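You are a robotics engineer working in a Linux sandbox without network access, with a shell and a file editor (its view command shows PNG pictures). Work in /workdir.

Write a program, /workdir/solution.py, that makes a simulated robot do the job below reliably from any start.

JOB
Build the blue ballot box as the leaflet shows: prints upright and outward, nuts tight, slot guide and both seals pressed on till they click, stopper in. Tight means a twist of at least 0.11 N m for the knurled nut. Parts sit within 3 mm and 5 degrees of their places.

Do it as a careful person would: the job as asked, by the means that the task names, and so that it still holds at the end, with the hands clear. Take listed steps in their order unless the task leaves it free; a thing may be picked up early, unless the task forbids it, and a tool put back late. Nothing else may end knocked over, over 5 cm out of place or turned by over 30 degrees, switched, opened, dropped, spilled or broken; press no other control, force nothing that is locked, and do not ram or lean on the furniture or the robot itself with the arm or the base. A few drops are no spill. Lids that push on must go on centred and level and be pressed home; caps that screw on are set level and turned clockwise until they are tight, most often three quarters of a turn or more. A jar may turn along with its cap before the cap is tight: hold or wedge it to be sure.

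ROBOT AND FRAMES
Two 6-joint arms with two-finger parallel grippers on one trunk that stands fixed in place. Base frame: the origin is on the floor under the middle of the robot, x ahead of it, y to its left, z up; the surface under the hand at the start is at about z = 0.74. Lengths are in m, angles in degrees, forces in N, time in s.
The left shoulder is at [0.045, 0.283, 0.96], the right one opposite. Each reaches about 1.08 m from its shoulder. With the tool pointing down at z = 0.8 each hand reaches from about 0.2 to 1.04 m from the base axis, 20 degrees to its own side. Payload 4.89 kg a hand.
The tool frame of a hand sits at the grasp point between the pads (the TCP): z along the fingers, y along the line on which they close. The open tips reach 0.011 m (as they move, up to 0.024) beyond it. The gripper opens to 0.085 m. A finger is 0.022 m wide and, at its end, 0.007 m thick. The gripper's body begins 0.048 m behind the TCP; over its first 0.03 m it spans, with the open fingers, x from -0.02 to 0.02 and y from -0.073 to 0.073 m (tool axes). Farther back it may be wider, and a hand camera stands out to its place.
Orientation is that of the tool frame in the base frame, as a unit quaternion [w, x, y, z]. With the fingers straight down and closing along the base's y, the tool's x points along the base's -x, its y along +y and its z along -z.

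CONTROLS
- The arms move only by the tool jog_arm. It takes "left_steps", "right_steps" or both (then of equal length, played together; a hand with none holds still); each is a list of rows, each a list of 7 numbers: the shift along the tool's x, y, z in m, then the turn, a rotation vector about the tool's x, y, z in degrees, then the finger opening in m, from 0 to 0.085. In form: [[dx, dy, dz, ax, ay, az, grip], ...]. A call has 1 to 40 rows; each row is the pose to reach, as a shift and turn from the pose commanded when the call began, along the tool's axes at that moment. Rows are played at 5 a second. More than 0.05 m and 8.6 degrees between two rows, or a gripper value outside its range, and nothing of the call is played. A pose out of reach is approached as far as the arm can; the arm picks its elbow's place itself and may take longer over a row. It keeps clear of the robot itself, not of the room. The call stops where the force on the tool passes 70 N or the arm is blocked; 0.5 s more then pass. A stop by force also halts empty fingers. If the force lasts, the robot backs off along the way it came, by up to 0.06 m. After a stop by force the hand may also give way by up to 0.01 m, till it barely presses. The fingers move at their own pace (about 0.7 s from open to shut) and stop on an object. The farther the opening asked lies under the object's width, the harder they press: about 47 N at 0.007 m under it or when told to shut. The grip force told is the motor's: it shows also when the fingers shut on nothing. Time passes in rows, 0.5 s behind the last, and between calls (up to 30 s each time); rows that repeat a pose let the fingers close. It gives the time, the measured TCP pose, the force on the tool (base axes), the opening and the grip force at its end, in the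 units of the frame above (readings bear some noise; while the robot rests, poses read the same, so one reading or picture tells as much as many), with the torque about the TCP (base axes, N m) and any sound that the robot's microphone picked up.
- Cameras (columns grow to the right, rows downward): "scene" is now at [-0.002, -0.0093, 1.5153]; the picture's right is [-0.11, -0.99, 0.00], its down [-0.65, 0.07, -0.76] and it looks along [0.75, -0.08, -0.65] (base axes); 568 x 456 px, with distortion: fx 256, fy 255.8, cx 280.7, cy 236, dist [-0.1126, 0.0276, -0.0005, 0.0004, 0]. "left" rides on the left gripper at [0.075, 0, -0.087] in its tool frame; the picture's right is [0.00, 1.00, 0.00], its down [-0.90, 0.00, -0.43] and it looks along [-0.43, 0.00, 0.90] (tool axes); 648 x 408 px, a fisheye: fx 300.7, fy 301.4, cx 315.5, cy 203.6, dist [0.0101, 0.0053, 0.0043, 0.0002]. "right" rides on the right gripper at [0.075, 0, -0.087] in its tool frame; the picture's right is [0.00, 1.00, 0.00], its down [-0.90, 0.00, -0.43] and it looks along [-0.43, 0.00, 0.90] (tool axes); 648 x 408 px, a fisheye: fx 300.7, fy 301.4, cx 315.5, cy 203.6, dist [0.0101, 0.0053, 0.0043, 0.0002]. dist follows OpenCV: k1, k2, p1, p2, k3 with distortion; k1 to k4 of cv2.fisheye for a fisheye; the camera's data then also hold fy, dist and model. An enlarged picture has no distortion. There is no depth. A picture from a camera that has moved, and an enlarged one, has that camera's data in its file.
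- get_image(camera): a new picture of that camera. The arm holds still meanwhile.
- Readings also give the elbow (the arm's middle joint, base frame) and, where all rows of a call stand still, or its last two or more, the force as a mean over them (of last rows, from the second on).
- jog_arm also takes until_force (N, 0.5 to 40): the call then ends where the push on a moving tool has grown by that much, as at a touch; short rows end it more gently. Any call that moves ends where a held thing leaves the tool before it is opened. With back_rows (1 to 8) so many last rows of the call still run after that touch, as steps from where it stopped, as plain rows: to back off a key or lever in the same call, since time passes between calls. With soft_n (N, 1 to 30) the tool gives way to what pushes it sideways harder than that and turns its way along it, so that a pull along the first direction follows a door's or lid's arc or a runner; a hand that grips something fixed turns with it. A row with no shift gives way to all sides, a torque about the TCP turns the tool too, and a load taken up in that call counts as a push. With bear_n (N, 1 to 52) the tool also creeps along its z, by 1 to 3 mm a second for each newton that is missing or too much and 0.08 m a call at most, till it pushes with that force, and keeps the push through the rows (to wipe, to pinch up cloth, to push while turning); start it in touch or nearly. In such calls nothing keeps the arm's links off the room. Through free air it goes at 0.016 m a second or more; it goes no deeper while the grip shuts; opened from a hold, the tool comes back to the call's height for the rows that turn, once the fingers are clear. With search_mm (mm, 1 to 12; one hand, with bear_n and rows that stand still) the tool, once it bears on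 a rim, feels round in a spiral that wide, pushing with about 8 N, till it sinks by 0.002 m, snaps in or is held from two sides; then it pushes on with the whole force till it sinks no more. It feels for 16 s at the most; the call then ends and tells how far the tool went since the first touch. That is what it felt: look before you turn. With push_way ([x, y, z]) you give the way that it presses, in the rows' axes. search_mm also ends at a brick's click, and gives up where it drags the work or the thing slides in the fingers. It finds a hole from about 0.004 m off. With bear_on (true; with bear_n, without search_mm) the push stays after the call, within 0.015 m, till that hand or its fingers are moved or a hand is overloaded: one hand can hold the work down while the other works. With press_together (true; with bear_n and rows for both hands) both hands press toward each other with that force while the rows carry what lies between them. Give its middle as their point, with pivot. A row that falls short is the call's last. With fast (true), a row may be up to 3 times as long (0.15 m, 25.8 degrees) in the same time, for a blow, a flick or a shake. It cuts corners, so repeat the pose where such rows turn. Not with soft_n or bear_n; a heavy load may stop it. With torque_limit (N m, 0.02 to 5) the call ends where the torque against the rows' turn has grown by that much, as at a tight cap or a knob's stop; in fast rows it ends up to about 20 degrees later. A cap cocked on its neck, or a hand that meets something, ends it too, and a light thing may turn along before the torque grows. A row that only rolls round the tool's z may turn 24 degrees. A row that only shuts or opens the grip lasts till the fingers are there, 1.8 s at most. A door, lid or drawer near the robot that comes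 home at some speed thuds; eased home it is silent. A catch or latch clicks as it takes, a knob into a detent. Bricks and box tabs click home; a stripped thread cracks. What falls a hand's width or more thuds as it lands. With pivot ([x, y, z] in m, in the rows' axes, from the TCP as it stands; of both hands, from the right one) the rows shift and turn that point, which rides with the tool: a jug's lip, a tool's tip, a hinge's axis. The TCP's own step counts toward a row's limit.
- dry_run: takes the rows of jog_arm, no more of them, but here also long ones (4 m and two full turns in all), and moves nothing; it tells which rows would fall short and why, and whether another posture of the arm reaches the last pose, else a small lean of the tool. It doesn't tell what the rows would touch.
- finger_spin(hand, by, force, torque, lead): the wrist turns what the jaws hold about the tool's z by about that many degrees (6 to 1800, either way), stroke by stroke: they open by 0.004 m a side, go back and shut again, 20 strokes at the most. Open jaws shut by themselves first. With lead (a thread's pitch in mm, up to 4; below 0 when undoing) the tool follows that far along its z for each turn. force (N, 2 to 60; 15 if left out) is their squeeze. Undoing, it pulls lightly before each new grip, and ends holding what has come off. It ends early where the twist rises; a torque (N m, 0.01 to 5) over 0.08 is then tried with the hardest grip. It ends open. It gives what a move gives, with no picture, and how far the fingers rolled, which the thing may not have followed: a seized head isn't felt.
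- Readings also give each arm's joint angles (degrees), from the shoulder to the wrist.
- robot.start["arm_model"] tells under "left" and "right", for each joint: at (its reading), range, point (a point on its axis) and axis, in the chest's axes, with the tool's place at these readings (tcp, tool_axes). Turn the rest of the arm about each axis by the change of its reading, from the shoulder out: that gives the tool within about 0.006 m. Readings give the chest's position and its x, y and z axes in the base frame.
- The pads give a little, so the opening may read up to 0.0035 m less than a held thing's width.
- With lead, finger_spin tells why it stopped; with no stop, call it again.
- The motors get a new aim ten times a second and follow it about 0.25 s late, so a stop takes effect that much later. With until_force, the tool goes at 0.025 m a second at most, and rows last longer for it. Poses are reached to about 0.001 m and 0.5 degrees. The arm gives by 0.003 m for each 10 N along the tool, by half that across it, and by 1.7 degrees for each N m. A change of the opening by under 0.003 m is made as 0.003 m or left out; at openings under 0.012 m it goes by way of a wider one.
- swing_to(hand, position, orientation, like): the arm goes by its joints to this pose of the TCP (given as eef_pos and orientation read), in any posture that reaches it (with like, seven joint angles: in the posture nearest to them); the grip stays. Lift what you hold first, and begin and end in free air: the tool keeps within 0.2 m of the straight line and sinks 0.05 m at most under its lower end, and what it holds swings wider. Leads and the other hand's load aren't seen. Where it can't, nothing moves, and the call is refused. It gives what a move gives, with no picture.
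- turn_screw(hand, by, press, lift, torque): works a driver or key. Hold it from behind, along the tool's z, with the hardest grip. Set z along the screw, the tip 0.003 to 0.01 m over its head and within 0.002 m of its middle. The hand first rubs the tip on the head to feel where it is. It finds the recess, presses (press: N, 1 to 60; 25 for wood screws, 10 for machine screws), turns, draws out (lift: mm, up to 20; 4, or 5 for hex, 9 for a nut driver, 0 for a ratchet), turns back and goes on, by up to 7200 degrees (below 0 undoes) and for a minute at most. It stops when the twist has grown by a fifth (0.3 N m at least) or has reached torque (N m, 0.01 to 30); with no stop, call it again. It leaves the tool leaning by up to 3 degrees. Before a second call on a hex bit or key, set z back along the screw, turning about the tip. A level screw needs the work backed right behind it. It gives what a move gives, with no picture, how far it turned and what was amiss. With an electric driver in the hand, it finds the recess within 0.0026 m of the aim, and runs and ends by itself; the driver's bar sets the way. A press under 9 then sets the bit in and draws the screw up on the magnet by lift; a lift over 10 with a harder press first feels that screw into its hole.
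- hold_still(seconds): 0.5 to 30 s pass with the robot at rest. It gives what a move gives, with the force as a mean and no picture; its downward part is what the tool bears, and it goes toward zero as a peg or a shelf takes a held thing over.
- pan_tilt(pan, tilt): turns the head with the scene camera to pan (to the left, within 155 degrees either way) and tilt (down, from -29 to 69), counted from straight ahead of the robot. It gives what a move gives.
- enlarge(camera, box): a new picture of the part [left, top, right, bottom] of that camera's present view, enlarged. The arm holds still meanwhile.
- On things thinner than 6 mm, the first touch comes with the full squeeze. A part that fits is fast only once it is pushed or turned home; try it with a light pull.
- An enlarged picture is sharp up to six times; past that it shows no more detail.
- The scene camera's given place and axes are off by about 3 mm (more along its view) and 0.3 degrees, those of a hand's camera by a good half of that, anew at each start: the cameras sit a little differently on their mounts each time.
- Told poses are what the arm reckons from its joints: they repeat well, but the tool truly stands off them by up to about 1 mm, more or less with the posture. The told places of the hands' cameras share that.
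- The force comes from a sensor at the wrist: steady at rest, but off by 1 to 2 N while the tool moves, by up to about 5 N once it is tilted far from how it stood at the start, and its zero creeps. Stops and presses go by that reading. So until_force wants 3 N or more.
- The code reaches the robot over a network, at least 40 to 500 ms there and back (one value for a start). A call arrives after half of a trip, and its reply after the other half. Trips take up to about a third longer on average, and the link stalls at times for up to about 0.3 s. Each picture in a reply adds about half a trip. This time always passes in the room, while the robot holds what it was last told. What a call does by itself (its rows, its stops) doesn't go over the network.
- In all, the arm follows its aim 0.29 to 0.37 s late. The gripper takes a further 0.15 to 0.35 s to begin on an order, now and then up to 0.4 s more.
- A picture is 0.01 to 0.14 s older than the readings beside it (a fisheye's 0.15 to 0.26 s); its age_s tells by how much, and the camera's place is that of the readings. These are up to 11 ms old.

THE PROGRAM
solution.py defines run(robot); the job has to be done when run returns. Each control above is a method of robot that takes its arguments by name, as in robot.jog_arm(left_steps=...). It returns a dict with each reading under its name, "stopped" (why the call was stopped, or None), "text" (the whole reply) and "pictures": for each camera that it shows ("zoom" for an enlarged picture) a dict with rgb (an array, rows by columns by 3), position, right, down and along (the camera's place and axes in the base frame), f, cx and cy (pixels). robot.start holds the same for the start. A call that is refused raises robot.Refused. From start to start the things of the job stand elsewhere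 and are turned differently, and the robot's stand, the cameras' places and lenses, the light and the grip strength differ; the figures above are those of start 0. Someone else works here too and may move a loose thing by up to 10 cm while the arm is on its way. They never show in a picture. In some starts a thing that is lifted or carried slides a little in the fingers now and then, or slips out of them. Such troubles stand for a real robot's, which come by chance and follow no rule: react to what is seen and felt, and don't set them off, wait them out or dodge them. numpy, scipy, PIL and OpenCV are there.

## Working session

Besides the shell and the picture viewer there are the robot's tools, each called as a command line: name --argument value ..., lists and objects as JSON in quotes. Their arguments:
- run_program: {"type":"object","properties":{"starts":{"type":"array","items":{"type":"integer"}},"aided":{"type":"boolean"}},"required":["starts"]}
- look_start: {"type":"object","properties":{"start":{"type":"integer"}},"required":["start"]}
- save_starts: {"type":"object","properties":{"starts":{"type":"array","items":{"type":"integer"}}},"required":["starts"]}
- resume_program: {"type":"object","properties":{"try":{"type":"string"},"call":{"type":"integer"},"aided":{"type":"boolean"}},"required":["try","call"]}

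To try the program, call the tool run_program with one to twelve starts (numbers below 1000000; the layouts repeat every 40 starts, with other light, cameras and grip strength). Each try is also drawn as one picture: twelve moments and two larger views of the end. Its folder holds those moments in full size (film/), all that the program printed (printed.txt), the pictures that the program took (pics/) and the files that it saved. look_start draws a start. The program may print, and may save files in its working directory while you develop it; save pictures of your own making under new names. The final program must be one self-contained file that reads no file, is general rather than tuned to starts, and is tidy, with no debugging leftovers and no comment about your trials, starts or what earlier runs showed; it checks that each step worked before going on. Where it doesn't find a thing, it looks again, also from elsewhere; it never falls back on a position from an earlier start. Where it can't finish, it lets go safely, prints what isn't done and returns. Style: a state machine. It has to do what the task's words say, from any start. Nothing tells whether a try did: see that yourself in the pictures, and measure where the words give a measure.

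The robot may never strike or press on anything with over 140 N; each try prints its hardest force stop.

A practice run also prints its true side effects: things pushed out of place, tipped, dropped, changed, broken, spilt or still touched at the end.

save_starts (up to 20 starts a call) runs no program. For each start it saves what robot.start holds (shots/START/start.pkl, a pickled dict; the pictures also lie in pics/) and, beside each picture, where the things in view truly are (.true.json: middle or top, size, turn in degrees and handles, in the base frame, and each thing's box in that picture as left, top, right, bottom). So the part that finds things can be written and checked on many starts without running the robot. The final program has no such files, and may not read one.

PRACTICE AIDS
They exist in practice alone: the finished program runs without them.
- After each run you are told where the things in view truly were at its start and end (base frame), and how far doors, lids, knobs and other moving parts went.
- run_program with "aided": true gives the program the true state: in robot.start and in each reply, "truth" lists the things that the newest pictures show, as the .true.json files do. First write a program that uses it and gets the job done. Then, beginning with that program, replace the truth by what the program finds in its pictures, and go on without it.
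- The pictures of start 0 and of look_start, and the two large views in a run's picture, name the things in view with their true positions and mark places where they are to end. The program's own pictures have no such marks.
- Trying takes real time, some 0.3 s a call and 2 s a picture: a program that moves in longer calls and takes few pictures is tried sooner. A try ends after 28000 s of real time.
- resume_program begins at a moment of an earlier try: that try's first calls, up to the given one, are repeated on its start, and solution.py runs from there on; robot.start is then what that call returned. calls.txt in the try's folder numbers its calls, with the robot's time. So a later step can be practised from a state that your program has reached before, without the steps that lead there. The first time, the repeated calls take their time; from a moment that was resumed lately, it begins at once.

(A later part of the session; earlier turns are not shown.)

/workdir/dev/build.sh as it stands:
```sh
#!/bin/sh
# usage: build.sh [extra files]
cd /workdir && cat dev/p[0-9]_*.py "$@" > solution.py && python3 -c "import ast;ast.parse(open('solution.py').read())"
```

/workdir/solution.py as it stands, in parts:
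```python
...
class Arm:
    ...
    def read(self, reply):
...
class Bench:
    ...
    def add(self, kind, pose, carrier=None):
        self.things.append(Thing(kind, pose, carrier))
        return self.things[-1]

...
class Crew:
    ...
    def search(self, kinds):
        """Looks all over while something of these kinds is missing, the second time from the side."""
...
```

```bash
cd /workdir; dev/build.sh; mkdir -p bak/c15; cp dev/p[0-9]_*.py bak/c15/; cat dev/p1_geom.py; python3 -m pyflakes solution.py 2>&1 | head; python3 - <<'E'
import ast,re,collections
s=open('/workdir/solution.py').read(); t=ast.parse(s)
names=set()
for n in ast.walk(t):
    if isinstance(n,(ast.FunctionDef,ast.ClassDef)): names.add(n.name)
for n in t.body:
    if isinstance(n,ast.Assign):
        for x in ast.walk(n):
            if isinstance(x,ast.Name) and isinstance(x.ctx,ast.Store): names.add(x.id)
print('unused',[n for n in names if len(re.findall(r'\b%s\b'%n,s))<2])
print('longest',max(map(len,s.splitlines())),len(s.splitlines()))
print([l for l in s.splitlines() if '#' in l])
print([l.strip() for l in s.splitlines() if re.search(r'\b(trial|start \d|run \d|earlier|debug|open\(|pickle|truth)\b',l)])
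E
```

```text
"""Builds the blue ballot box with two arms and their hand cameras.

The right hand fits every part. The left hand fetches the panels and passes them over.
Parts are found by colour or shape, then measured by fitting their edges in enlarged pictures.
Poses are 4 x 4 matrices in the base frame; lengths are in m, angles in degrees.
"""
import collections
import copy
import enum
import functools
import itertools

import cv2
import numpy as np
from scipy.spatial import ConvexHull
from scipy.spatial.transform import Rotation

# ---------------------------------------------------------------- poses

MM = 0.001
TABLE = 0.74
UP = np.array([0.0, 0.0, 1.0])


def at(x=0.0, y=0.0, z=0.0):
    T = np.eye(4)
    T[:3, 3] = x, y, z
    return T


def turned(rotvec):
    T = np.eye(4)
    T[:3, :3] = cv2.Rodrigues(np.radians(np.asarray(rotvec, float)))[0]
    return T


def rx(angle):
    return turned([angle, 0, 0])


def ry(angle):
    return turned([0, angle, 0])


def rz(angle):
    return turned([0, 0, angle])


def inv(T):
    out = np.eye(4)
    out[:3, :3] = T[:3, :3].T
    out[:3, 3] = -T[:3, :3].T @ T[:3, 3]
    return out


def apply(T, points):
    return np.asarray(points, float) @ T[:3, :3].T + T[:3, 3]


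def norm(v):
    return np.linalg.norm(v, axis=-1)


def unit(v):
    return v / np.maximum(norm(v), 1e-12)[..., None]


def rotvec_of(T):
    return Rotation.from_matrix(T[:3, :3]).as_rotvec(degrees=True)


def nudge(step):
    """The pose made of a shift (first three numbers) and a rotation vector (last three)."""
    return at(*step[:3]) @ turned(step[3:])


def nudges(steps):
    poses = np.tile(np.eye(4), (len(steps), 1, 1))
    poses[:, :3, :3] = Rotation.from_rotvec(steps[:, 3:], degrees=True).as_matrix()
    poses[:, :3, 3] = steps[:, :3]
    return poses


def site(x=0.0, y=0.0, z=0.0, turn=0.0):
    """A pose from a place in mm and a turn about z."""
    return at(x * MM, y * MM, z * MM) @ rz(turn)


def yaw_of(T):
    return np.degrees(np.arctan2(T[1, 0], T[0, 0]))


def lean_of(T):
    return np.degrees(np.arccos(np.clip(T[2, 2], -1, 1)))


def levelled(T, z):
    """The pose set upright at that height."""
    return at(*T[:2, 3], z) @ rz(yaw_of(T))


def angle_between(A, B):
    return norm(rotvec_of(inv(A) @ B))


def apart(A, B):
    return norm(A[:3, 3] - B[:3, 3])


def wrap(angle, period=360.0):
    return (angle + period / 2) % period - period / 2


DOWN = ry(180)


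def pointing(yaw, tilt=0.0):
    """A tool that points down, then swung by tilt away from its camera's side."""
    return rz(yaw) @ ry(-tilt) @ DOWN


# ---------------------------------------------------------------- solids

class Solid:
    """A convex body: its faces hide things, and its edges, if sharp, can be measured in pictures."""

    def __init__(self, points, sharp=True):
        self.points, self.sharp = np.asarray(points, float), sharp
        hull = ConvexHull(self.points)
        normals = hull.equations[:, :3]
        edges = [(*np.delete(hull.simplices[i], k), i, j)
                 for i, near in enumerate(hull.neighbors) for k, j in enumerate(near)
                 if j > i and normals[i] @ normals[j] < 1 - 1e-7]
        a, b, i, j = np.array(edges).T
        self.a, self.b, self.n1, self.n2 = self.points[a], self.points[b], normals[i], normals[j]
        self.planes = np.unique(np.round(hull.equations, 7), axis=0)
        self.low, self.high = self.points.min(0), self.points.max(0)

    def edges(self, eye):
        """The ends of the outline's edges and the sharp creases seen from eye."""
        f1 = ((eye - self.a) * self.n1).sum(1) > 0
        f2 = ((eye - self.a) * self.n2).sum(1) > 0
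        seen = (f1 != f2) | (f1 & f2 & ((self.n1 * self.n2).sum(1) < 0.8))
        return self.a[seen], self.b[seen]

    def hides(self, points, eye, grow):
        """Which sight lines from points to eye pass through the body grown by that much."""
        start = points @ self.planes[:, :3].T + self.planes[:, 3] - grow
        end = self.planes[:, :3] @ eye + self.planes[:, 3] - grow
        rise = end - start
        cross = -start / np.where(np.abs(rise) < 1e-12, 1e-12, rise)
        enter = np.where(rise < 0, cross, 0).max(1).clip(0)
        leave = np.where(rise >= 0, cross, 1).min(1).clip(None, 1)
        return enter < leave


def block(x, y, z, sharp=True):
    """A box from ranges in mm; a single number means plus and minus that."""
    spans = [s if isinstance(s, tuple) else (-s, s) for s in (x, y, z)]
    return Solid(np.array(list(itertools.product(*spans))) * MM, sharp)


def circle(radius, z, x=0.0, y=0.0, sides=32):
    a = np.linspace(0, 2 * np.pi, sides + 1)
    return np.stack([x + radius * np.cos(a), y + radius * np.sin(a), np.full_like(a, z)], 1) * MM


def lathe(profile, x=0.0, y=0.0, sides=32):
    """A round body from (radius, height) pairs in mm."""
    return Solid(np.vstack([circle(r, z, x, y, sides)[1:] for r, z in profile]))


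def rectangle(x, y, z):
    (x0, x1), (y0, y1) = [s if isinstance(s, tuple) else (-s, s) for s in (x, y)]
    return np.array([[x0, y0, z], [x1, y0, z], [x1, y1, z], [x0, y1, z], [x0, y0, z]]) * MM


class Shape:
    """A part's model: solids, and further lines that show on it, such as the rims of holes."""

    def __init__(self, solids, lines=(), bulk=None):
        self.solids, self.lines = list(solids), list(lines)
        self.points = np.vstack([s.points for s in self.solids] + self.lines)
        self.low, self.high = self.points.min(0), self.points.max(0)
        self.middle = (self.low + self.high) / 2
        self.corners = np.array(list(itertools.product(*zip(self.low, self.high))))
        bulk = bulk or self.solids
        self.middles = np.array([(s.low + s.high) / 2 for s in bulk])
        self.halves = np.array([(s.high - s.low) / 2 for s in bulk])

    def moved(self, T):
        return Shape([Solid(apply(T, s.points), s.sharp) for s in self.solids], [apply(T, line) for line in self.lines])

    def boxes(self, pose):
        """Its bulk as rows of middle, half sizes and axes."""
        axes = np.tile(pose[:3, :3].T.ravel(), (len(self.middles), 1))
        return np.hstack([apply(pose, self.middles), self.halves, axes])


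def extents(boxes):
    """How far boxes reach from their middles along the base frame's axes."""
    return np.abs(boxes[:, 6:].reshape(-1, 3, 3) * boxes[:, 3:6, None]).sum(1)


def grown(boxes, margin):
    return boxes + np.pad([margin] * 3, (3, 9))


def clearance(first, second):
    """The gap between two sets of boxes, capped at 5 cm; negative where they overlap."""
    if not len(first) or not len(second):
        return 0.05
    spread = np.abs(first[:, None, :3] - second[None, :, :3]) - extents(first)[:, None] - extents(second)[None]
    i, j = np.nonzero(spread.max(2) < 0.05)
    if not len(i):
        return 0.05
    a, b = first[i], second[j]
    A, B = a[:, 6:].reshape(-1, 3, 3), b[:, 6:].reshape(-1, 3, 3)
    crosses = np.cross(A[:, :, None], B[:, None]).reshape(-1, 9, 3)
    crosses = np.where(norm(crosses)[..., None] > 1e-3, unit(crosses), A[:, :1])
    axes = np.concatenate([A, B, crosses], 1)
    gaps = (np.abs(axes @ (b[:, :3] - a[:, :3])[..., None])
            - np.abs(axes @ A.transpose(0, 2, 1)) @ a[:, 3:6, None]
            - np.abs(axes @ B.transpose(0, 2, 1)) @ b[:, 3:6, None])
    return float(min(0.05, gaps.max(1).min()))
python3.13: No module named pyflakes
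unused []
longest 130 2474
['# ---------------------------------------------------------------- poses', '# ---------------------------------------------------------------- solids', '# ---------------------------------------------------------------- the parts, in mm from their feet', '# ---------------------------------------------------------------- pictures', '# ---------------------------------------------------------------- finding things', '# ---------------------------------------------------------------- finding what has fallen', '# ---------------------------------------------------------------- the arms', '# ---------------------------------------------------------------- the things on the table', '# ---------------------------------------------------------------- grips and seats', '# ---------------------------------------------------------------- planning', '# ---------------------------------------------------------------- looking', '# ---------------------------------------------------------------- handling', '# ---------------------------------------------------------------- the job']
[]
```

run_program --starts '[6000,6001,6002,6003,6004,6005,6006,6007,6008,6009,6010,6011]'

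```text
start 6000: the program ran to its end; ended at 1387 s after 544 calls; force stops 0; side effects: none; picture: runs/052_start6000/film.png
truly, at the start (base frame, m): ballot box base middle [0.918, -0.116, 0.816], turned -83.0 degrees; corner post middle [0.698, 0.254, 0.805], turned -79.0 degrees; corner post middle [0.709, 0.199, 0.805], turned -79.0 degrees; corner post middle [0.719, 0.144, 0.805], turned -79.0 degrees; corner post middle [0.73, 0.089, 0.805], turned -79.0 degrees; window panel middle [0.865, 0.16, 0.803], turned -83.0 degrees; window panel middle [0.901, 0.164, 0.803], turned -83.0 degrees; printed panel middle [0.936, 0.169, 0.803], turned -83.0 degrees; printed panel middle [0.972, 0.173, 0.803], turned -83.0 degrees; ballot box top plate middle [0.972, -0.366, 0.76], turned 89.0 degrees; slot stopper middle [0.946, -0.51, 0.754], turned 1.0 degrees; slot guide middle [0.798, -0.396, 0.749], turned -167.0 degrees; knurled nut middle [0.768, -0.02, 0.747], turned -22.0 degrees; red seal middle [0.724, -0.271, 0.748], turned 46.0 degrees; knurled nut middle [0.838, -0.272, 0.747], turned 56.0 degrees; red seal middle [0.847, -0.533, 0.748], turned -142.0 degrees
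truly, at the end (base frame, m): ballot box base middle [0.799, -0.128, 0.816], turned -77.0 degrees; corner post middle [0.842, -0.026, 0.805], turned -77.0 degrees; corner post middle [0.756, -0.231, 0.805], turned -75.0 degrees; corner post middle [0.883, -0.201, 0.805], turned -77.0 degrees; corner post middle [0.715, -0.056, 0.805], turned -77.0 degrees; window panel middle [0.779, -0.04, 0.805], turned -167.0 degrees; window panel middle [0.82, -0.216, 0.805], turned -167.0 degrees; printed panel middle [0.862, -0.114, 0.805], turned 104.0 degrees; printed panel middle [0.735, -0.144, 0.805], turned -77.0 degrees; ballot box top plate middle [0.799, -0.129, 0.88], turned 103.0 degrees; slot stopper middle [0.831, -0.12, 0.88], turned -77.0 degrees; slot guide middle [0.831, -0.121, 0.867], turned -77.0 degrees; knurled nut middle [0.841, -0.026, 0.871], turned -25.0 degrees; red seal middle [0.715, -0.056, 0.89], turned 60.0 degrees; knurled nut middle [0.756, -0.231, 0.871], turned -40.0 degrees; red seal middle [0.883, -0.201, 0.89], turned -128.0 degrees
The ballot box is built.

start 6001: the program ran to its end; ended at 1613 s after 628 calls; force stops 0; side effects: none; picture: runs/052_start6001/film.png
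truly, at the start (base frame, m): ballot box base middle [0.879, -0.181, 0.816], turned 65.0 degrees; corner post middle [0.723, 0.221, 0.805], turned -81.0 degrees; corner post middle [0.732, 0.166, 0.805], turned -81.0 degrees; corner post middle [0.741, 0.111, 0.805], turned -81.0 degrees; corner post middle [0.749, 0.056, 0.805], turned -81.0 degrees; window panel middle [0.846, 0.06, 0.803], turned -91.0 degrees; window panel middle [0.882, 0.06, 0.803], turned -91.0 degrees; printed panel middle [0.918, 0.059, 0.803], turned -91.0 degrees; printed panel middle [0.954, 0.059, 0.803], turned -91.0 degrees; ballot box top plate middle [0.977, -0.485, 0.76], turned -75.0 degrees; slot stopper middle [0.71, -0.667, 0.754], turned 71.0 degrees; slot guide middle [0.782, -0.423, 0.749], turned 180.0 degrees; knurled nut middle [0.705, -0.142, 0.747], turned -156.0 degrees; red seal middle [0.717, -0.271, 0.748], turned 67.0 degrees; knurled nut middle [0.714, -0.488, 0.747], turned 47.0 degrees; red seal middle [0.886, -0.674, 0.748], turned 69.0 degrees
truly, at the end (base frame, m): ballot box base middle [0.807, -0.216, 0.816], turned 66.0 degrees; corner post middle [0.903, -0.161, 0.805], turned -115.0 degrees; corner post middle [0.71, -0.27, 0.805], turned -115.0 degrees; corner post middle [0.828, -0.324, 0.805], turned -115.0 degrees; corner post middle [0.785, -0.107, 0.805], turned -114.0 degrees; window panel middle [0.844, -0.134, 0.805], turned 156.0 degrees; window panel middle [0.769, -0.296, 0.805], turned 156.0 degrees; printed panel middle [0.866, -0.242, 0.805], turned 65.0 degrees; printed panel middle [0.748, -0.189, 0.805], turned -115.0 degrees; ballot box top plate middle [0.807, -0.215, 0.88], turned 65.0 degrees; slot stopper middle [0.836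, -0.228, 0.88], turned -114.0 degrees; slot guide middle [0.836, -0.228, 0.867], turned 66.0 degrees; knurled nut middle [0.71, -0.271, 0.871], turned -171.0 degrees; red seal middle [0.785, -0.107, 0.89], turned 87.0 degrees; knurled nut middle [0.829, -0.324, 0.871], turned 44.0 degrees; red seal middle [0.829, -0.324, 0.89], turned 91.0 degrees
TOP: the top has left the fingers
GUIDE: the guide isn't where it was
The ballot box is built.

start 6002: the program ran to its end; ended at 1268 s after 519 calls; force stops 0; side effects: none; picture: runs/052_start6002/film.png
truly, at the start (base frame, m): ballot box base middle [0.875, -0.224, 0.816], turned 118.0 degrees; corner post middle [0.767, 0.155, 0.805], turned -94.0 degrees; corner post middle [0.763, 0.099, 0.805], turned -94.0 degrees; corner post middle [0.76, 0.043, 0.805], turned -94.0 degrees; corner post middle [0.757, -0.012, 0.805], turned -94.0 degrees; window panel middle [0.839, 0.068, 0.803], turned -89.0 degrees; window panel middle [0.875, 0.069, 0.803], turned -89.0 degrees; printed panel middle [0.911, 0.069, 0.803], turned -89.0 degrees; printed panel middle [0.947, 0.07, 0.803], turned -89.0 degrees; ballot box top plate middle [1.032, -0.585, 0.76], turned -99.0 degrees; slot stopper middle [0.704, -0.468, 0.754], turned -118.0 degrees; slot guide middle [0.847, -0.481, 0.749], turned 178.0 degrees; knurled nut middle [0.874, -0.418, 0.747], turned -57.0 degrees; red seal middle [0.682, -0.659, 0.748], turned 11.0 degrees; knurled nut middle [0.737, -0.66, 0.747], turned 76.0 degrees; red seal middle [0.691, -0.566, 0.748], turned 45.0 degrees
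truly, at the end (base frame, m): ballot box base middle [0.827, -0.224, 0.816], turned 118.0 degrees; corner post middle [0.842, -0.114, 0.805], turned -60.0 degrees; corner post middle [0.812, -0.334, 0.805], turned -62.0 degrees; corner post middle [0.926, -0.273, 0.805], turned -64.0 degrees; corner post middle [0.728, -0.175, 0.805], turned -63.0 degrees; window panel middle [0.785, -0.145, 0.805], turned -152.0 degrees; printed panel middle [0.769, -0.254, 0.805], turned -62.0 degrees; ballot box top plate middle [0.827, -0.224, 0.88], turned -62.0 degrees; slot stopper middle [0.799, -0.239, 0.88], turned 118.0 degrees; slot guide middle [0.798, -0.239, 0.867], turned 118.0 degrees; knurled nut middle [0.811, -0.334, 0.871], turned -53.0 degrees; red seal middle [0.727, -0.175, 0.89], turned 72.0 degrees; knurled nut middle [0.727, -0.175, 0.871], turned -117.0 degrees; brown mailer right front ear middle [0.712, 0.571, 0.741], turned to -0.0 degrees (shut 90.0, open 0.0); brown mailer front wall middle [0.711, 0.678, 0.741], turned to 0.0 degrees (shut 90.0, open 0.0)
truly, parts that move: brown mailer right front ear turns from 90 (shut) to 0 (open) degrees: -0 at the start, -0 to -0 on the way, -0 at the end; brown mailer front wall turns from 90 (shut) to 0 (open) degrees: 0 at the start, 0 to 0 on the way, 0 at the end
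The ballot box is built.

start 6003: the program ran to its end; ended at 1325 s after 547 calls; force stops 0; side effects: none; picture: runs/052_start6003/film.png
truly, at the start (base frame, m): ballot box base middle [0.787, -0.103, 0.816], turned 21.0 degrees; corner post middle [0.701, 0.232, 0.805], turned -108.0 degrees; corner post middle [0.683, 0.179, 0.805], turned -108.0 degrees; corner post middle [0.666, 0.126, 0.805], turned -108.0 degrees; corner post middle [0.648, 0.073, 0.805], turned -108.0 degrees; window panel middle [0.827, 0.176, 0.803], turned -84.0 degrees; window panel middle [0.862, 0.18, 0.803], turned -84.0 degrees; printed panel middle [0.898, 0.184, 0.803], turned -84.0 degrees; printed panel middle [0.934, 0.188, 0.803], turned -84.0 degrees; ballot box top plate middle [0.877, -0.408, 0.76], turned -90.0 degrees; slot stopper middle [0.63, -0.45, 0.754], turned -103.0 degrees; slot guide middle [0.747, -0.304, 0.749], turned -91.0 degrees; knurled nut middle [0.656, -0.369, 0.747], turned -39.0 degrees; red seal middle [0.635, -0.284, 0.748], turned -172.0 degrees; knurled nut middle [0.61, -0.169, 0.747], turned -155.0 degrees; red seal middle [0.762, -0.393, 0.748], turned 88.0 degrees
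truly, at the end (base frame, m): ballot box base middle [0.775, -0.113, 0.816], turned 26.0 degrees; corner post middle [0.885, -0.133, 0.805], turned -154.0 degrees; corner post middle [0.666, -0.094, 0.805], turned -154.0 degrees; corner post middle [0.723, -0.211, 0.805], turned -152.0 degrees; corner post middle [0.828, -0.016, 0.805], turned -154.0 degrees; window panel middle [0.857, -0.074, 0.805], turned -64.0 degrees; window panel middle [0.695, -0.152, 0.805], turned 116.0 degrees; printed panel middle [0.804, -0.171, 0.805], turned 26.0 degrees; printed panel middle [0.748, -0.055, 0.805], turned -154.0 degrees; ballot box top plate middle [0.775, -0.114, 0.88], turned 26.0 degrees; slot stopper middle [0.789, -0.142, 0.88], turned 26.0 degrees; slot guide middle [0.789, -0.142, 0.867], turned -155.0 degrees; knurled nut middle [0.828, -0.016, 0.871], turned -77.0 degrees; red seal middle [0.828, -0.016, 0.89], turned -173.0 degrees; knurled nut middle [0.722, -0.211, 0.871], turned 169.0 degrees; red seal middle [0.722, -0.211, 0.89], turned 114.0 degrees
The ballot box is built.

start 6004: the program ran to its end; ended at 1319 s after 549 calls; force stops 0; side effects: none; picture: runs/052_start6004/film.png
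truly, at the start (base frame, m): ballot box base middle [0.873, -0.125, 0.816], turned -82.0 degrees; corner post middle [0.692, 0.155, 0.805], turned -97.0 degrees; corner post middle [0.685, 0.1, 0.805], turned -97.0 degrees; corner post middle [0.678, 0.044, 0.805], turned -97.0 degrees; corner post middle [0.672, -0.011, 0.805], turned -97.0 degrees; window panel middle [0.789, 0.162, 0.803], turned -109.0 degrees; window panel middle [0.823, 0.151, 0.803], turned -109.0 degrees; printed panel middle [0.857, 0.139, 0.803], turned -109.0 degrees; printed panel middle [0.891, 0.128, 0.803], turned -109.0 degrees; ballot box top plate middle [0.991, -0.499, 0.76], turned 112.0 degrees; slot stopper middle [0.805, -0.429, 0.754], turned -66.0 degrees; slot guide middle [0.735, -0.285, 0.749], turned 8.0 degrees; knurled nut middle [0.682, -0.492, 0.747], turned 166.0 degrees; red seal middle [0.832, -0.279, 0.748], turned 150.0 degrees; knurled nut middle [0.628, -0.35, 0.747], turned 24.0 degrees; red seal middle [0.626, -0.606, 0.748], turned 108.0 degrees
truly, at the end (base frame, m): ballot box base middle [0.8, -0.136, 0.816], turned -82.0 degrees; corner post middle [0.853, -0.037, 0.805], turned -82.0 degrees; corner post middle [0.749, -0.234, 0.805], turned -83.0 degrees; corner post middle [0.877, -0.216, 0.805], turned -82.0 degrees; corner post middle [0.724, -0.056, 0.805], turned -81.0 degrees; window panel middle [0.789, -0.047, 0.805], turned -172.0 degrees; window panel middle [0.813, -0.225, 0.805], turned -172.0 degrees; printed panel middle [0.865, -0.126, 0.805], turned 97.0 degrees; printed panel middle [0.737, -0.144, 0.805], turned -82.0 degrees; ballot box top plate middle [0.8, -0.135, 0.88], turned -82.0 degrees; slot stopper middle [0.769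, -0.14, 0.88], turned 98.0 degrees; slot guide middle [0.768, -0.14, 0.867], turned 98.0 degrees; knurled nut middle [0.877, -0.216, 0.871], turned 144.0 degrees; red seal middle [0.877, -0.216, 0.89], turned 64.0 degrees; knurled nut middle [0.724, -0.056, 0.871], turned 6.0 degrees; red seal middle [0.724, -0.056, 0.89], turned 161.0 degrees
The ballot box is built.

start 6005: the program ran to its end; ended at 1358 s after 523 calls; force stops 0; side effects: none; picture: runs/052_start6005/film.png
truly, at the start (base frame, m): ballot box base middle [0.803, -0.182, 0.816], turned -90.0 degrees; corner post middle [0.646, 0.18, 0.805], turned -78.0 degrees; corner post middle [0.657, 0.126, 0.805], turned -78.0 degrees; corner post middle [0.669, 0.071, 0.805], turned -78.0 degrees; corner post middle [0.68, 0.016, 0.805], turned -78.0 degrees; window panel middle [0.813, 0.032, 0.803], turned -65.0 degrees; window panel middle [0.846, 0.048, 0.803], turned -65.0 degrees; printed panel middle [0.879, 0.063, 0.803], turned -65.0 degrees; printed panel middle [0.911, 0.078, 0.803], turned -65.0 degrees; ballot box top plate middle [0.929, -0.561, 0.76], turned 91.0 degrees; slot stopper middle [0.682, -0.398, 0.754], turned 79.0 degrees; slot guide middle [0.762, -0.386, 0.749], turned 94.0 degrees; knurled nut middle [0.862, -0.347, 0.747], turned -42.0 degrees; red seal middle [0.63, -0.451, 0.748], turned -84.0 degrees; knurled nut middle [0.62, -0.068, 0.747], turned -103.0 degrees; red seal middle [0.634, -0.384, 0.748], turned -69.0 degrees
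truly, at the end (base frame, m): ballot box base middle [0.803, -0.182, 0.816], turned -90.0 degrees; corner post middle [0.868, -0.092, 0.805], turned -90.0 degrees; corner post middle [0.739, -0.273, 0.805], turned -90.0 degrees; corner post middle [0.869, -0.272, 0.805], turned -90.0 degrees; corner post middle [0.738, -0.092, 0.805], turned -90.0 degrees; window panel middle [0.803, -0.092, 0.805], turned -180.0 degrees; window panel middle [0.804, -0.273, 0.805], turned -180.0 degrees; printed panel middle [0.868, -0.182, 0.805], turned 90.0 degrees; printed panel middle [0.739, -0.182, 0.805], turned -90.0 degrees; ballot box top plate middle [0.803, -0.182, 0.88], turned -90.0 degrees; slot stopper middle [0.771, -0.182, 0.88], turned -90.0 degrees; slot guide middle [0.771, -0.182, 0.867], turned 90.0 degrees; knurled nut middle [0.867, -0.091, 0.871], turned -119.0 degrees; red seal middle [0.737, -0.092, 0.89], turned -39.0 degrees; knurled nut middle [0.738, -0.272, 0.871], turned -131.0 degrees; red seal middle [0.868, -0.271, 0.89], turned -69.0 degrees
The ballot box is built.

start 6006: the program ran to its end; ended at 1318 s after 551 calls; force stops 0; side effects: none; picture: runs/052_start6006/film.png
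truly, at the start (base frame, m): ballot box base middle [0.825, -0.132, 0.816], turned 90.0 degrees; corner post middle [0.725, 0.265, 0.805], turned -107.0 degrees; corner post middle [0.709, 0.212, 0.805], turned -107.0 degrees; corner post middle [0.693, 0.158, 0.805], turned -107.0 degrees; corner post middle [0.677, 0.104, 0.805], turned -107.0 degrees; window panel middle [0.838, 0.116, 0.803], turned -66.0 degrees; window panel middle [0.871, 0.131, 0.803], turned -66.0 degrees; printed panel middle [0.903, 0.145, 0.803], turned -66.0 degrees; printed panel middle [0.936, 0.16, 0.803], turned -66.0 degrees; ballot box top plate middle [0.936, -0.393, 0.76], turned -165.0 degrees; slot stopper middle [0.785, -0.598, 0.754], turned -174.0 degrees; slot guide middle [0.684, -0.21, 0.749], turned 72.0 degrees; knurled nut middle [0.635, -0.124, 0.747], turned -161.0 degrees; red seal middle [0.678, -0.594, 0.748], turned -9.0 degrees; knurled nut middle [0.627, -0.354, 0.747], turned 106.0 degrees; red seal middle [0.68, -0.298, 0.748], turned -115.0 degrees
truly, at the end (base frame, m): ballot box base middle [0.797, -0.155, 0.816], turned 90.0 degrees; corner post middle [0.861, -0.064, 0.805], turned -89.0 degrees; corner post middle [0.732, -0.245, 0.805], turned -179.0 degrees; corner post middle [0.862, -0.244, 0.805], turned -180.0 degrees; corner post middle [0.731, -0.065, 0.805], turned -179.0 degrees; window panel middle [0.796, -0.065, 0.805], turned -180.0 degrees; window panel middle [0.798, -0.244, 0.805], turned -180.0 degrees; printed panel middle [0.862, -0.154, 0.805], turned 90.0 degrees; printed panel middle [0.731, -0.156, 0.805], turned -90.0 degrees; ballot box top plate middle [0.797, -0.154, 0.88], turned -89.0 degrees; slot stopper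 middle [0.766, -0.154, 0.88], turned -89.0 degrees; slot guide middle [0.765, -0.155, 0.867], turned 91.0 degrees; knurled nut middle [0.862, -0.065, 0.871], turned -175.0 degrees; red seal middle [0.863, -0.245, 0.89], turned 36.0 degrees; knurled nut middle [0.732, -0.065, 0.871], turned 111.0 degrees; red seal middle [0.732, -0.065, 0.89], turned -114.0 degrees
The ballot box is built.

start 6007: the program ran to its end; ended at 1475 s after 585 calls; force stops 0; side effects: none; picture: runs/052_start6007/film.png
truly, at the start (base frame, m): ballot box base middle [0.893, -0.092, 0.816], turned -85.0 degrees; corner post middle [0.696, 0.172, 0.805], turned -92.0 degrees; corner post middle [0.694, 0.116, 0.805], turned -92.0 degrees; corner post middle [0.692, 0.06, 0.805], turned -92.0 degrees; corner post middle [0.69, 0.004, 0.805], turned -92.0 degrees; window panel middle [0.811, 0.149, 0.803], turned -75.0 degrees; window panel middle [0.846, 0.159, 0.803], turned -75.0 degrees; printed panel middle [0.88, 0.168, 0.803], turned -75.0 degrees; printed panel middle [0.915, 0.178, 0.803], turned -75.0 degrees; ballot box top plate middle [0.955, -0.407, 0.76], turned 1.0 degrees; slot stopper middle [0.781, -0.455, 0.761], turned -70.0 degrees; slot guide middle [0.708, -0.156, 0.749], turned -43.0 degrees; knurled nut middle [0.691, -0.075, 0.747], turned -109.0 degrees; red seal middle [0.682, -0.526, 0.748], turned -150.0 degrees; knurled nut middle [0.734, -0.274, 0.747], turned -19.0 degrees; red seal middle [0.807, -0.357, 0.748], turned 143.0 degrees
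truly, at the end (base frame, m): ballot box base middle [0.797, -0.14, 0.816], turned -85.0 degrees; corner post middle [0.854, -0.045, 0.805], turned -86.0 degrees; corner post middle [0.741, -0.235, 0.805], turned -85.0 degrees; corner post middle [0.871, -0.224, 0.805], turned -84.0 degrees; corner post middle [0.724, -0.056, 0.805], turned -86.0 degrees; window panel middle [0.79, -0.05, 0.805], turned -175.0 degrees; window panel middle [0.806, -0.23, 0.805], turned -175.0 degrees; printed panel middle [0.863, -0.134, 0.805], turned 95.0 degrees; printed panel middle [0.732, -0.145, 0.805], turned -85.0 degrees; ballot box top plate middle [0.798, -0.14, 0.88], turned 95.0 degrees; slot stopper middle [0.83, -0.137, 0.88], turned 95.0 degrees; slot guide middle [0.83, -0.137, 0.867], turned -85.0 degrees; knurled nut middle [0.854, -0.044, 0.871], turned 136.0 degrees; red seal middle [0.724, -0.056, 0.89], turned -100.0 degrees; knurled nut middle [0.724, -0.056, 0.871], turned -129.0 degrees; red seal middle [0.87, -0.223, 0.89], turned 148.0 degrees
TOP: the top has left the fingers
The ballot box is built.

start 6008: the program ran to its end; ended at 1429 s after 541 calls; force stops 0; side effects: none; picture: runs/052_start6008/film.png
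truly, at the start (base frame, m): ballot box base middle [0.784, -0.139, 0.816], turned -96.0 degrees; corner post middle [0.683, 0.232, 0.805], turned -89.0 degrees; corner post middle [0.683, 0.176, 0.805], turned -89.0 degrees; corner post middle [0.684, 0.12, 0.805], turned -89.0 degrees; corner post middle [0.685, 0.064, 0.805], turned -89.0 degrees; window panel middle [0.809, 0.08, 0.803], turned -91.0 degrees; window panel middle [0.845, 0.079, 0.803], turned -91.0 degrees; printed panel middle [0.881, 0.078, 0.803], turned -91.0 degrees; printed panel middle [0.917, 0.077, 0.803], turned -91.0 degrees; ballot box top plate middle [0.932, -0.428, 0.76], turned -96.0 degrees; slot stopper middle [0.635, -0.621, 0.754], turned -98.0 degrees; slot guide middle [0.711, -0.369, 0.749], turned -67.0 degrees; knurled nut middle [0.62, -0.245, 0.747], turned -106.0 degrees; red seal middle [0.644, -0.088, 0.748], turned 26.0 degrees; knurled nut middle [0.646, -0.52, 0.747], turned -170.0 degrees; red seal middle [0.623, -0.357, 0.748], turned 145.0 degrees
truly, at the end (base frame, m): ballot box base middle [0.783, -0.139, 0.816], turned -97.0 degrees; corner post middle [0.858, -0.056, 0.805], turned -97.0 degrees; corner post middle [0.708, -0.221, 0.805], turned -96.0 degrees; corner post middle [0.838, -0.235, 0.805], turned -96.0 degrees; corner post middle [0.728, -0.042, 0.805], turned -98.0 degrees; window panel middle [0.794, -0.05, 0.805], turned 174.0 degrees; window panel middle [0.774, -0.228, 0.805], turned 173.0 degrees; printed panel middle [0.848, -0.145, 0.805], turned 83.0 degrees; printed panel middle [0.718, -0.131, 0.805], turned -96.0 degrees; ballot box top plate middle [0.783, -0.139, 0.88], turned 84.0 degrees; slot stopper middle [0.815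, -0.142, 0.88], turned 84.0 degrees; slot guide middle [0.814, -0.142, 0.867], turned 84.0 degrees; knurled nut middle [0.729, -0.042, 0.871], turned -104.0 degrees; red seal middle [0.837, -0.235, 0.89], turned 21.0 degrees; knurled nut middle [0.837, -0.235, 0.871], turned -146.0 degrees; red seal middle [0.729, -0.042, 0.89], turned -176.0 degrees
NUTS: the fingers missed the nut
The ballot box is built.

start 6009: the program ran to its end; ended at 1347 s after 546 calls; force stops 0; side effects: none; picture: runs/052_start6009/film.png
truly, at the start (base frame, m): ballot box base middle [0.817, -0.13, 0.816], turned 74.0 degrees; corner post middle [0.657, 0.22, 0.805], turned -92.0 degrees; corner post middle [0.656, 0.164, 0.805], turned -92.0 degrees; corner post middle [0.654, 0.108, 0.805], turned -92.0 degrees; corner post middle [0.652, 0.052, 0.805], turned -92.0 degrees; window panel middle [0.774, 0.12, 0.803], turned -91.0 degrees; window panel middle [0.81, 0.119, 0.803], turned -91.0 degrees; printed panel middle [0.846, 0.118, 0.803], turned -91.0 degrees; printed panel middle [0.882, 0.117, 0.803], turned -91.0 degrees; ballot box top plate middle [0.932, -0.395, 0.76], turned -102.0 degrees; slot stopper middle [0.661, -0.657, 0.754], turned 94.0 degrees; slot guide middle [0.688, -0.289, 0.749], turned -7.0 degrees; knurled nut middle [0.653, -0.361, 0.747], turned 97.0 degrees; red seal middle [0.721, -0.632, 0.748], turned -24.0 degrees; knurled nut middle [0.836, -0.54, 0.747], turned -90.0 degrees; red seal middle [0.64, -0.43, 0.748], turned -154.0 degrees
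truly, at the end (base frame, m): ballot box base middle [0.792, -0.142, 0.816], turned 88.0 degrees; corner post middle [0.86, -0.054, 0.805], turned -91.0 degrees; corner post middle [0.725, -0.23, 0.805], turned -90.0 degrees; corner post middle [0.854, -0.234, 0.805], turned -92.0 degrees; corner post middle [0.73, -0.051, 0.805], turned -92.0 degrees; window panel middle [0.794, -0.052, 0.805], turned 179.0 degrees; window panel middle [0.79, -0.232, 0.805], turned 178.0 degrees; printed panel middle [0.857, -0.144, 0.805], turned 88.0 degrees; printed panel middle [0.727, -0.141, 0.805], turned -91.0 degrees; ballot box top plate middle [0.792, -0.142, 0.88], turned -92.0 degrees; slot stopper middle [0.76, -0.141, 0.88], turned -92.0 degrees; slot guide middle [0.76, -0.141, 0.867], turned 88.0 degrees; knurled nut middle [0.854, -0.234, 0.871], turned 83.0 degrees; red seal middle [0.854, -0.234, 0.89], turned 20.0 degrees; knurled nut middle [0.859, -0.054, 0.871], turned -79.0 degrees; red seal middle [0.73, -0.051, 0.892], turned -111.0 degrees
MAKE_ROOM: the fingers missed the guide
The ballot box is built.

start 6010: the program ran to its end; ended at 1262 s after 539 calls; force stops 0; side effects: none; picture: runs/052_start6010/film.png
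truly, at the start (base frame, m): ballot box base middle [0.809, -0.184, 0.816], turned -60.0 degrees; corner post middle [0.713, 0.176, 0.805], turned -93.0 degrees; corner post middle [0.709, 0.12, 0.805], turned -93.0 degrees; corner post middle [0.706, 0.064, 0.805], turned -93.0 degrees; corner post middle [0.703, 0.008, 0.805], turned -93.0 degrees; window panel middle [0.824, 0.079, 0.803], turned -99.0 degrees; window panel middle [0.86, 0.074, 0.803], turned -99.0 degrees; printed panel middle [0.895, 0.068, 0.803], turned -99.0 degrees; printed panel middle [0.931, 0.062, 0.803], turned -99.0 degrees; ballot box top plate middle [0.879, -0.529, 0.76], turned 93.0 degrees; slot stopper middle [0.704, -0.705, 0.754], turned 62.0 degrees; slot guide middle [0.642, -0.111, 0.749], turned -84.0 degrees; knurled nut middle [0.796, -0.376, 0.747], turned -158.0 degrees; red seal middle [0.68, -0.485, 0.748], turned 29.0 degrees; knurled nut middle [0.642, -0.393, 0.747], turned -173.0 degrees; red seal middle [0.698, -0.429, 0.748], turned 55.0 degrees
truly, at the end (base frame, m): ballot box base middle [0.809, -0.182, 0.816], turned -59.0 degrees; corner post middle [0.819, -0.071, 0.805], turned -60.0 degrees; corner post middle [0.799, -0.292, 0.805], turned -59.0 degrees; corner post middle [0.911, -0.226, 0.805], turned -60.0 degrees; corner post middle [0.708, -0.137, 0.805], turned -59.0 degrees; window panel middle [0.764, -0.103, 0.805], turned -149.0 degrees; printed panel middle [0.866, -0.149, 0.805], turned 121.0 degrees; printed panel middle [0.754, -0.215, 0.805], turned -60.0 degrees; ballot box top plate middle [0.809, -0.183, 0.88], turned 121.0 degrees; slot stopper middle [0.837, -0.167, 0.88], turned 121.0 degrees; slot guide middle [0.836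, -0.166, 0.867], turned 121.0 degrees; knurled nut middle [0.799, -0.292, 0.871], turned -141.0 degrees; red seal middle [0.707, -0.137, 0.89], turned 60.0 degrees; knurled nut middle [0.707, -0.137, 0.871], turned -164.0 degrees; red seal middle [0.911, -0.226, 0.89], turned 85.0 degrees; knurled nut middle [0.819, -0.071, 0.871], turned -162.0 degrees
The ballot box is built.

start 6011: the program ran to its end; ended at 1273 s after 526 calls; force stops 0; side effects: none; picture: runs/052_start6011/film.png
truly, at the start (base frame, m): ballot box base middle [0.829, -0.257, 0.816], turned 85.0 degrees; corner post middle [0.69, 0.119, 0.805], turned -95.0 degrees; corner post middle [0.686, 0.064, 0.805], turned -95.0 degrees; corner post middle [0.681, 0.008, 0.805], turned -95.0 degrees; corner post middle [0.677, -0.048, 0.805], turned -95.0 degrees; window panel middle [0.806, 0.034, 0.803], turned -117.0 degrees; window panel middle [0.839, 0.018, 0.803], turned -117.0 degrees; printed panel middle [0.871, 0.001, 0.803], turned -117.0 degrees; printed panel middle [0.903, -0.015, 0.803], turned -117.0 degrees; ballot box top plate middle [0.932, -0.644, 0.76], turned 98.0 degrees; slot stopper middle [0.672, -0.658, 0.754], turned -55.0 degrees; slot guide middle [0.763, -0.463, 0.749], turned 20.0 degrees; knurled nut middle [0.703, -0.396, 0.747], turned -42.0 degrees; red seal middle [0.661, -0.363, 0.748], turned 162.0 degrees; knurled nut middle [0.697, -0.205, 0.747], turned 72.0 degrees; red seal middle [0.663, -0.414, 0.748], turned -106.0 degrees
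truly, at the end (base frame, m): ballot box base middle [0.828, -0.257, 0.816], turned 85.0 degrees; corner post middle [0.901, -0.173, 0.805], turned -94.0 degrees; corner post middle [0.756, -0.341, 0.805], turned -95.0 degrees; corner post middle [0.885, -0.352, 0.805], turned -96.0 degrees; corner post middle [0.771, -0.162, 0.805], turned -95.0 degrees; window panel middle [0.836, -0.167, 0.805], turned 175.0 degrees; window panel middle [0.82, -0.347, 0.805], turned 175.0 degrees; printed panel middle [0.894, -0.263, 0.805], turned 85.0 degrees; printed panel middle [0.763, -0.252, 0.805], turned -95.0 degrees; ballot box top plate middle [0.827, -0.256, 0.88], turned -95.0 degrees; slot stopper middle [0.796, -0.254, 0.88], turned 85.0 degrees; slot guide middle [0.795, -0.254, 0.867], turned 85.0 degrees; knurled nut middle [0.771, -0.162, 0.871], turned -77.0 degrees; red seal middle [0.885, -0.352, 0.89], turned 158.0 degrees; knurled nut middle [0.756, -0.341, 0.871], turned 43.0 degrees; red seal middle [0.771, -0.162, 0.89], turned -66.0 degrees
The ballot box is built.
```

```bash
cd /workdir; ls runs/052_start6009; ls runs/052_start6009/pics | wc -l; tail -95 runs/052_start6009/calls.txt | cut -c1-220
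```

```text
calls.txt
film
film.png
pics
printed.txt
solution.py
288
452 1160.5 s jog_arm
453 1165.1 s jog_arm
454 1165.2 s enlarge
455 1166.2 s enlarge
456 1166.4 s enlarge
457 1168.5 s jog_arm
458 1171.9 s jog_arm
459 1174.1 s jog_arm
460 1176.1 s jog_arm
461 1178.1 s jog_arm
462 1178.2 s enlarge
463 1179.9 s jog_arm
464 1181.5 s jog_arm
465 1185.1 s jog_arm
466 1186.8 s jog_arm
467 1188.7 s jog_arm
468 1192.9 s jog_arm
469 1193.0 s enlarge
470 1197.1 s jog_arm
471 1198.8 s jog_arm
472 1200.6 s jog_arm
473 1204.2 s jog_arm
474 1204.3 s enlarge
475 1205.0 s enlarge
476 1205.7 s enlarge
477 1207.8 s jog_arm
478 1209.0 s jog_arm
479 1210.2 s jog_arm
480 1213.6 s jog_arm
481 1215.8 s jog_arm
482 1218.5 s jog_arm
483 1220.4 s jog_arm
484 1220.5 s enlarge
485 1222.9 s jog_arm
486 1224.5 s jog_arm
487 1228.1 s jog_arm
488 1230.9 s jog_arm
489 1232.7 s jog_arm
490 1233.9 s jog_arm
491 1235.7 s jog_arm
492 1238.9 s jog_arm
493 1239.0 s enlarge
494 1243.2 s jog_arm
495 1244.9 s jog_arm
496 1246.7 s jog_arm
497 1251.6 s jog_arm
498 1252.8 s jog_arm
499 1252.9 s enlarge
500 1253.8 s enlarge
501 1255.3 s jog_arm
502 1258.1 s jog_arm
503 1259.5 s jog_arm
504 1261.1 s jog_arm
505 1263.1 s jog_arm
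506 1263.2 s enlarge
507 1265.7 s jog_arm
508 1267.3 s jog_arm
509 1270.6 s jog_arm
510 1273.3 s jog_arm
511 1276.1 s jog_arm
512 1277.9 s jog_arm
513 1279.1 s jog_arm
514 1280.9 s jog_arm
515 1285.8 s jog_arm
516 1287.6 s jog_arm
517 1288.8 s jog_arm
518 1288.9 s enlarge
519 1293.4 s jog_arm
520 1295.2 s jog_arm
521 1297.2 s jog_arm
522 1302.0 s jog_arm
523 1304.4 s jog_arm
524 1304.5 s enlarge
525 1305.3 s enlarge
526 1307.5 s jog_arm
527 1308.7 s jog_arm
528 1312.5 s jog_arm
529 1314.6 s jog_arm
530 1316.6 s jog_arm
531 1318.6 s jog_arm
532 1318.7 s enlarge
533 1321.0 s jog_arm
534 1322.4 s jog_arm
535 1325.2 s jog_arm
536 1328.0 s jog_arm
537 1330.8 s jog_arm
538 1333.5 s jog_arm
539 1335.3 s jog_arm
540 1336.5 s jog_arm
541 1339.7 s jog_arm
542 1339.8 s enlarge
543 1340.6 s enlarge
544 1340.8 s enlarge
545 1341.2 s enlarge
546 1346.5 s jog_arm
```

View /workdir/runs/052_start6009/film.png

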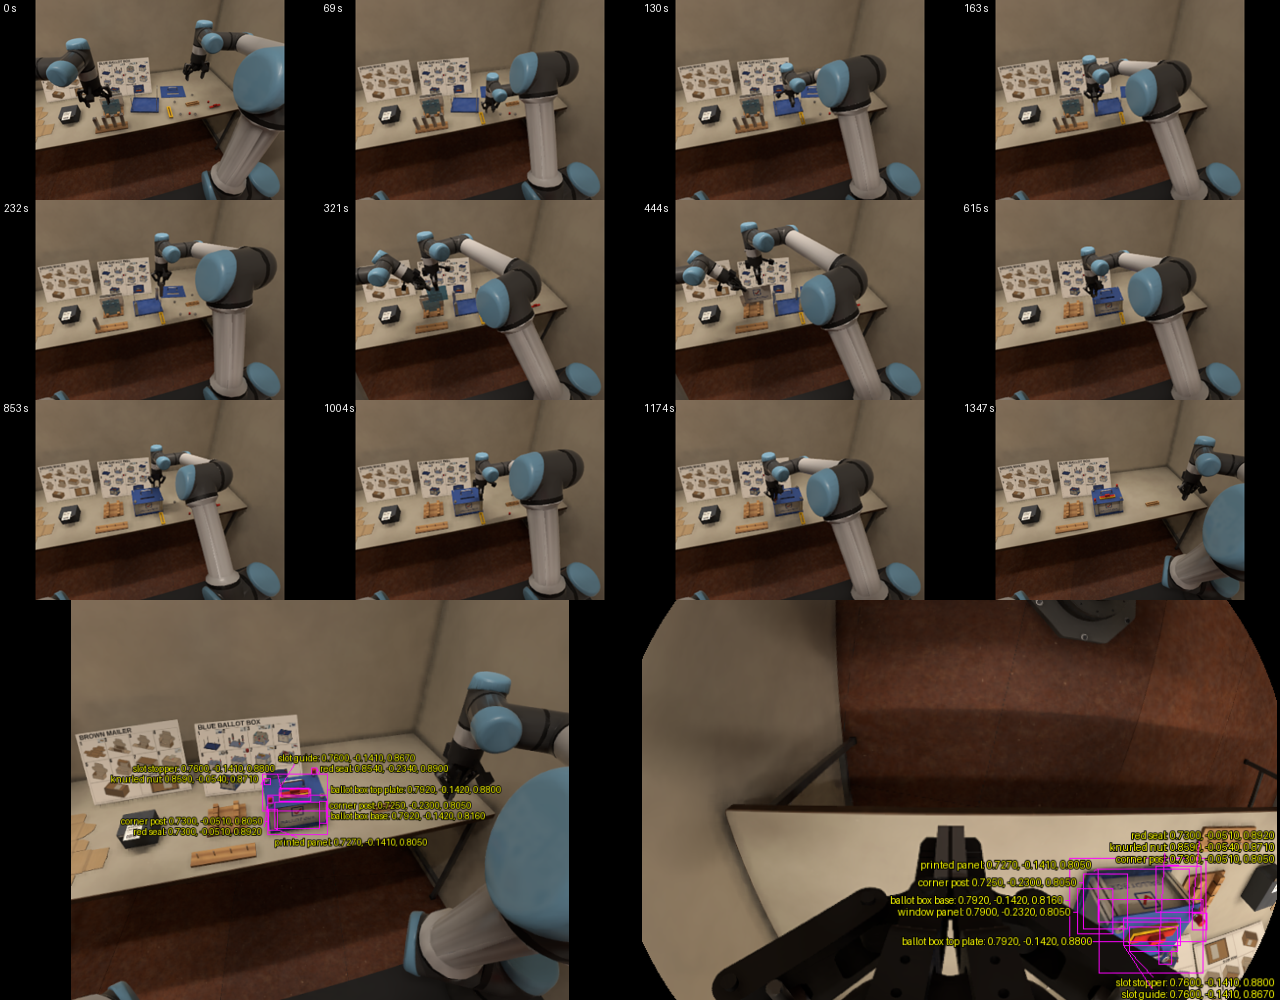

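```bash
cd /workdir; grep -h "press_home" runs/0[234]*/trace.txt | sed -E 's/^ *[0-9]+ +[0-9.]+ +//' | sort | uniq -c | sort -rn; grep -l "pop" runs/*/trace.txt; grep -h -E "heard" runs/0[234]*/trace.txt | sed -E 's/.*heard: //; s/ \[.*//' | sort | uniq -c | sort -rn | head -20
```

```text
    253 press_home []
    200 press_home -> ['heard: snap']
     59 press_home -> []
      8 press_home ['heard: snap']
      2 TROUBLE the right hand was held up on its way | arrive < shift < press_home < fit_next < step
    208 snap']
    195 snap
    138 thud
     19 thud, thud
      7 thud, thud, thud
      5 thud; row 6 (right hand): the held thing left the tool
      5 thud, thud, thud, thud
      3 thud; row 11 (right hand): the held thing left the tool
      3 snap; row 7 (right hand): touch
      2 thud; row 8 (right hand): the held thing left the tool
      2 thud; row 7 (right hand): the held thing left the tool
      2 thud; row 5 (right hand): the held thing left the tool
      2 thud; row 17 (right hand): the held thing left the tool
      2 thud; row 14 (right hand): the held thing left the tool
      2 thud; row 12 (right hand): the held thing left the tool
      1 thud; row 4 (right hand): the held thing left the tool
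      1 thud; row 2 (right hand): the held thing left the tool
      1 thud; row 19 (right hand): the held thing left the tool
      1 thud; row 15 (right hand): the held thing left the tool
      1 thud; row 10 (right hand): the held thing left the tool
```

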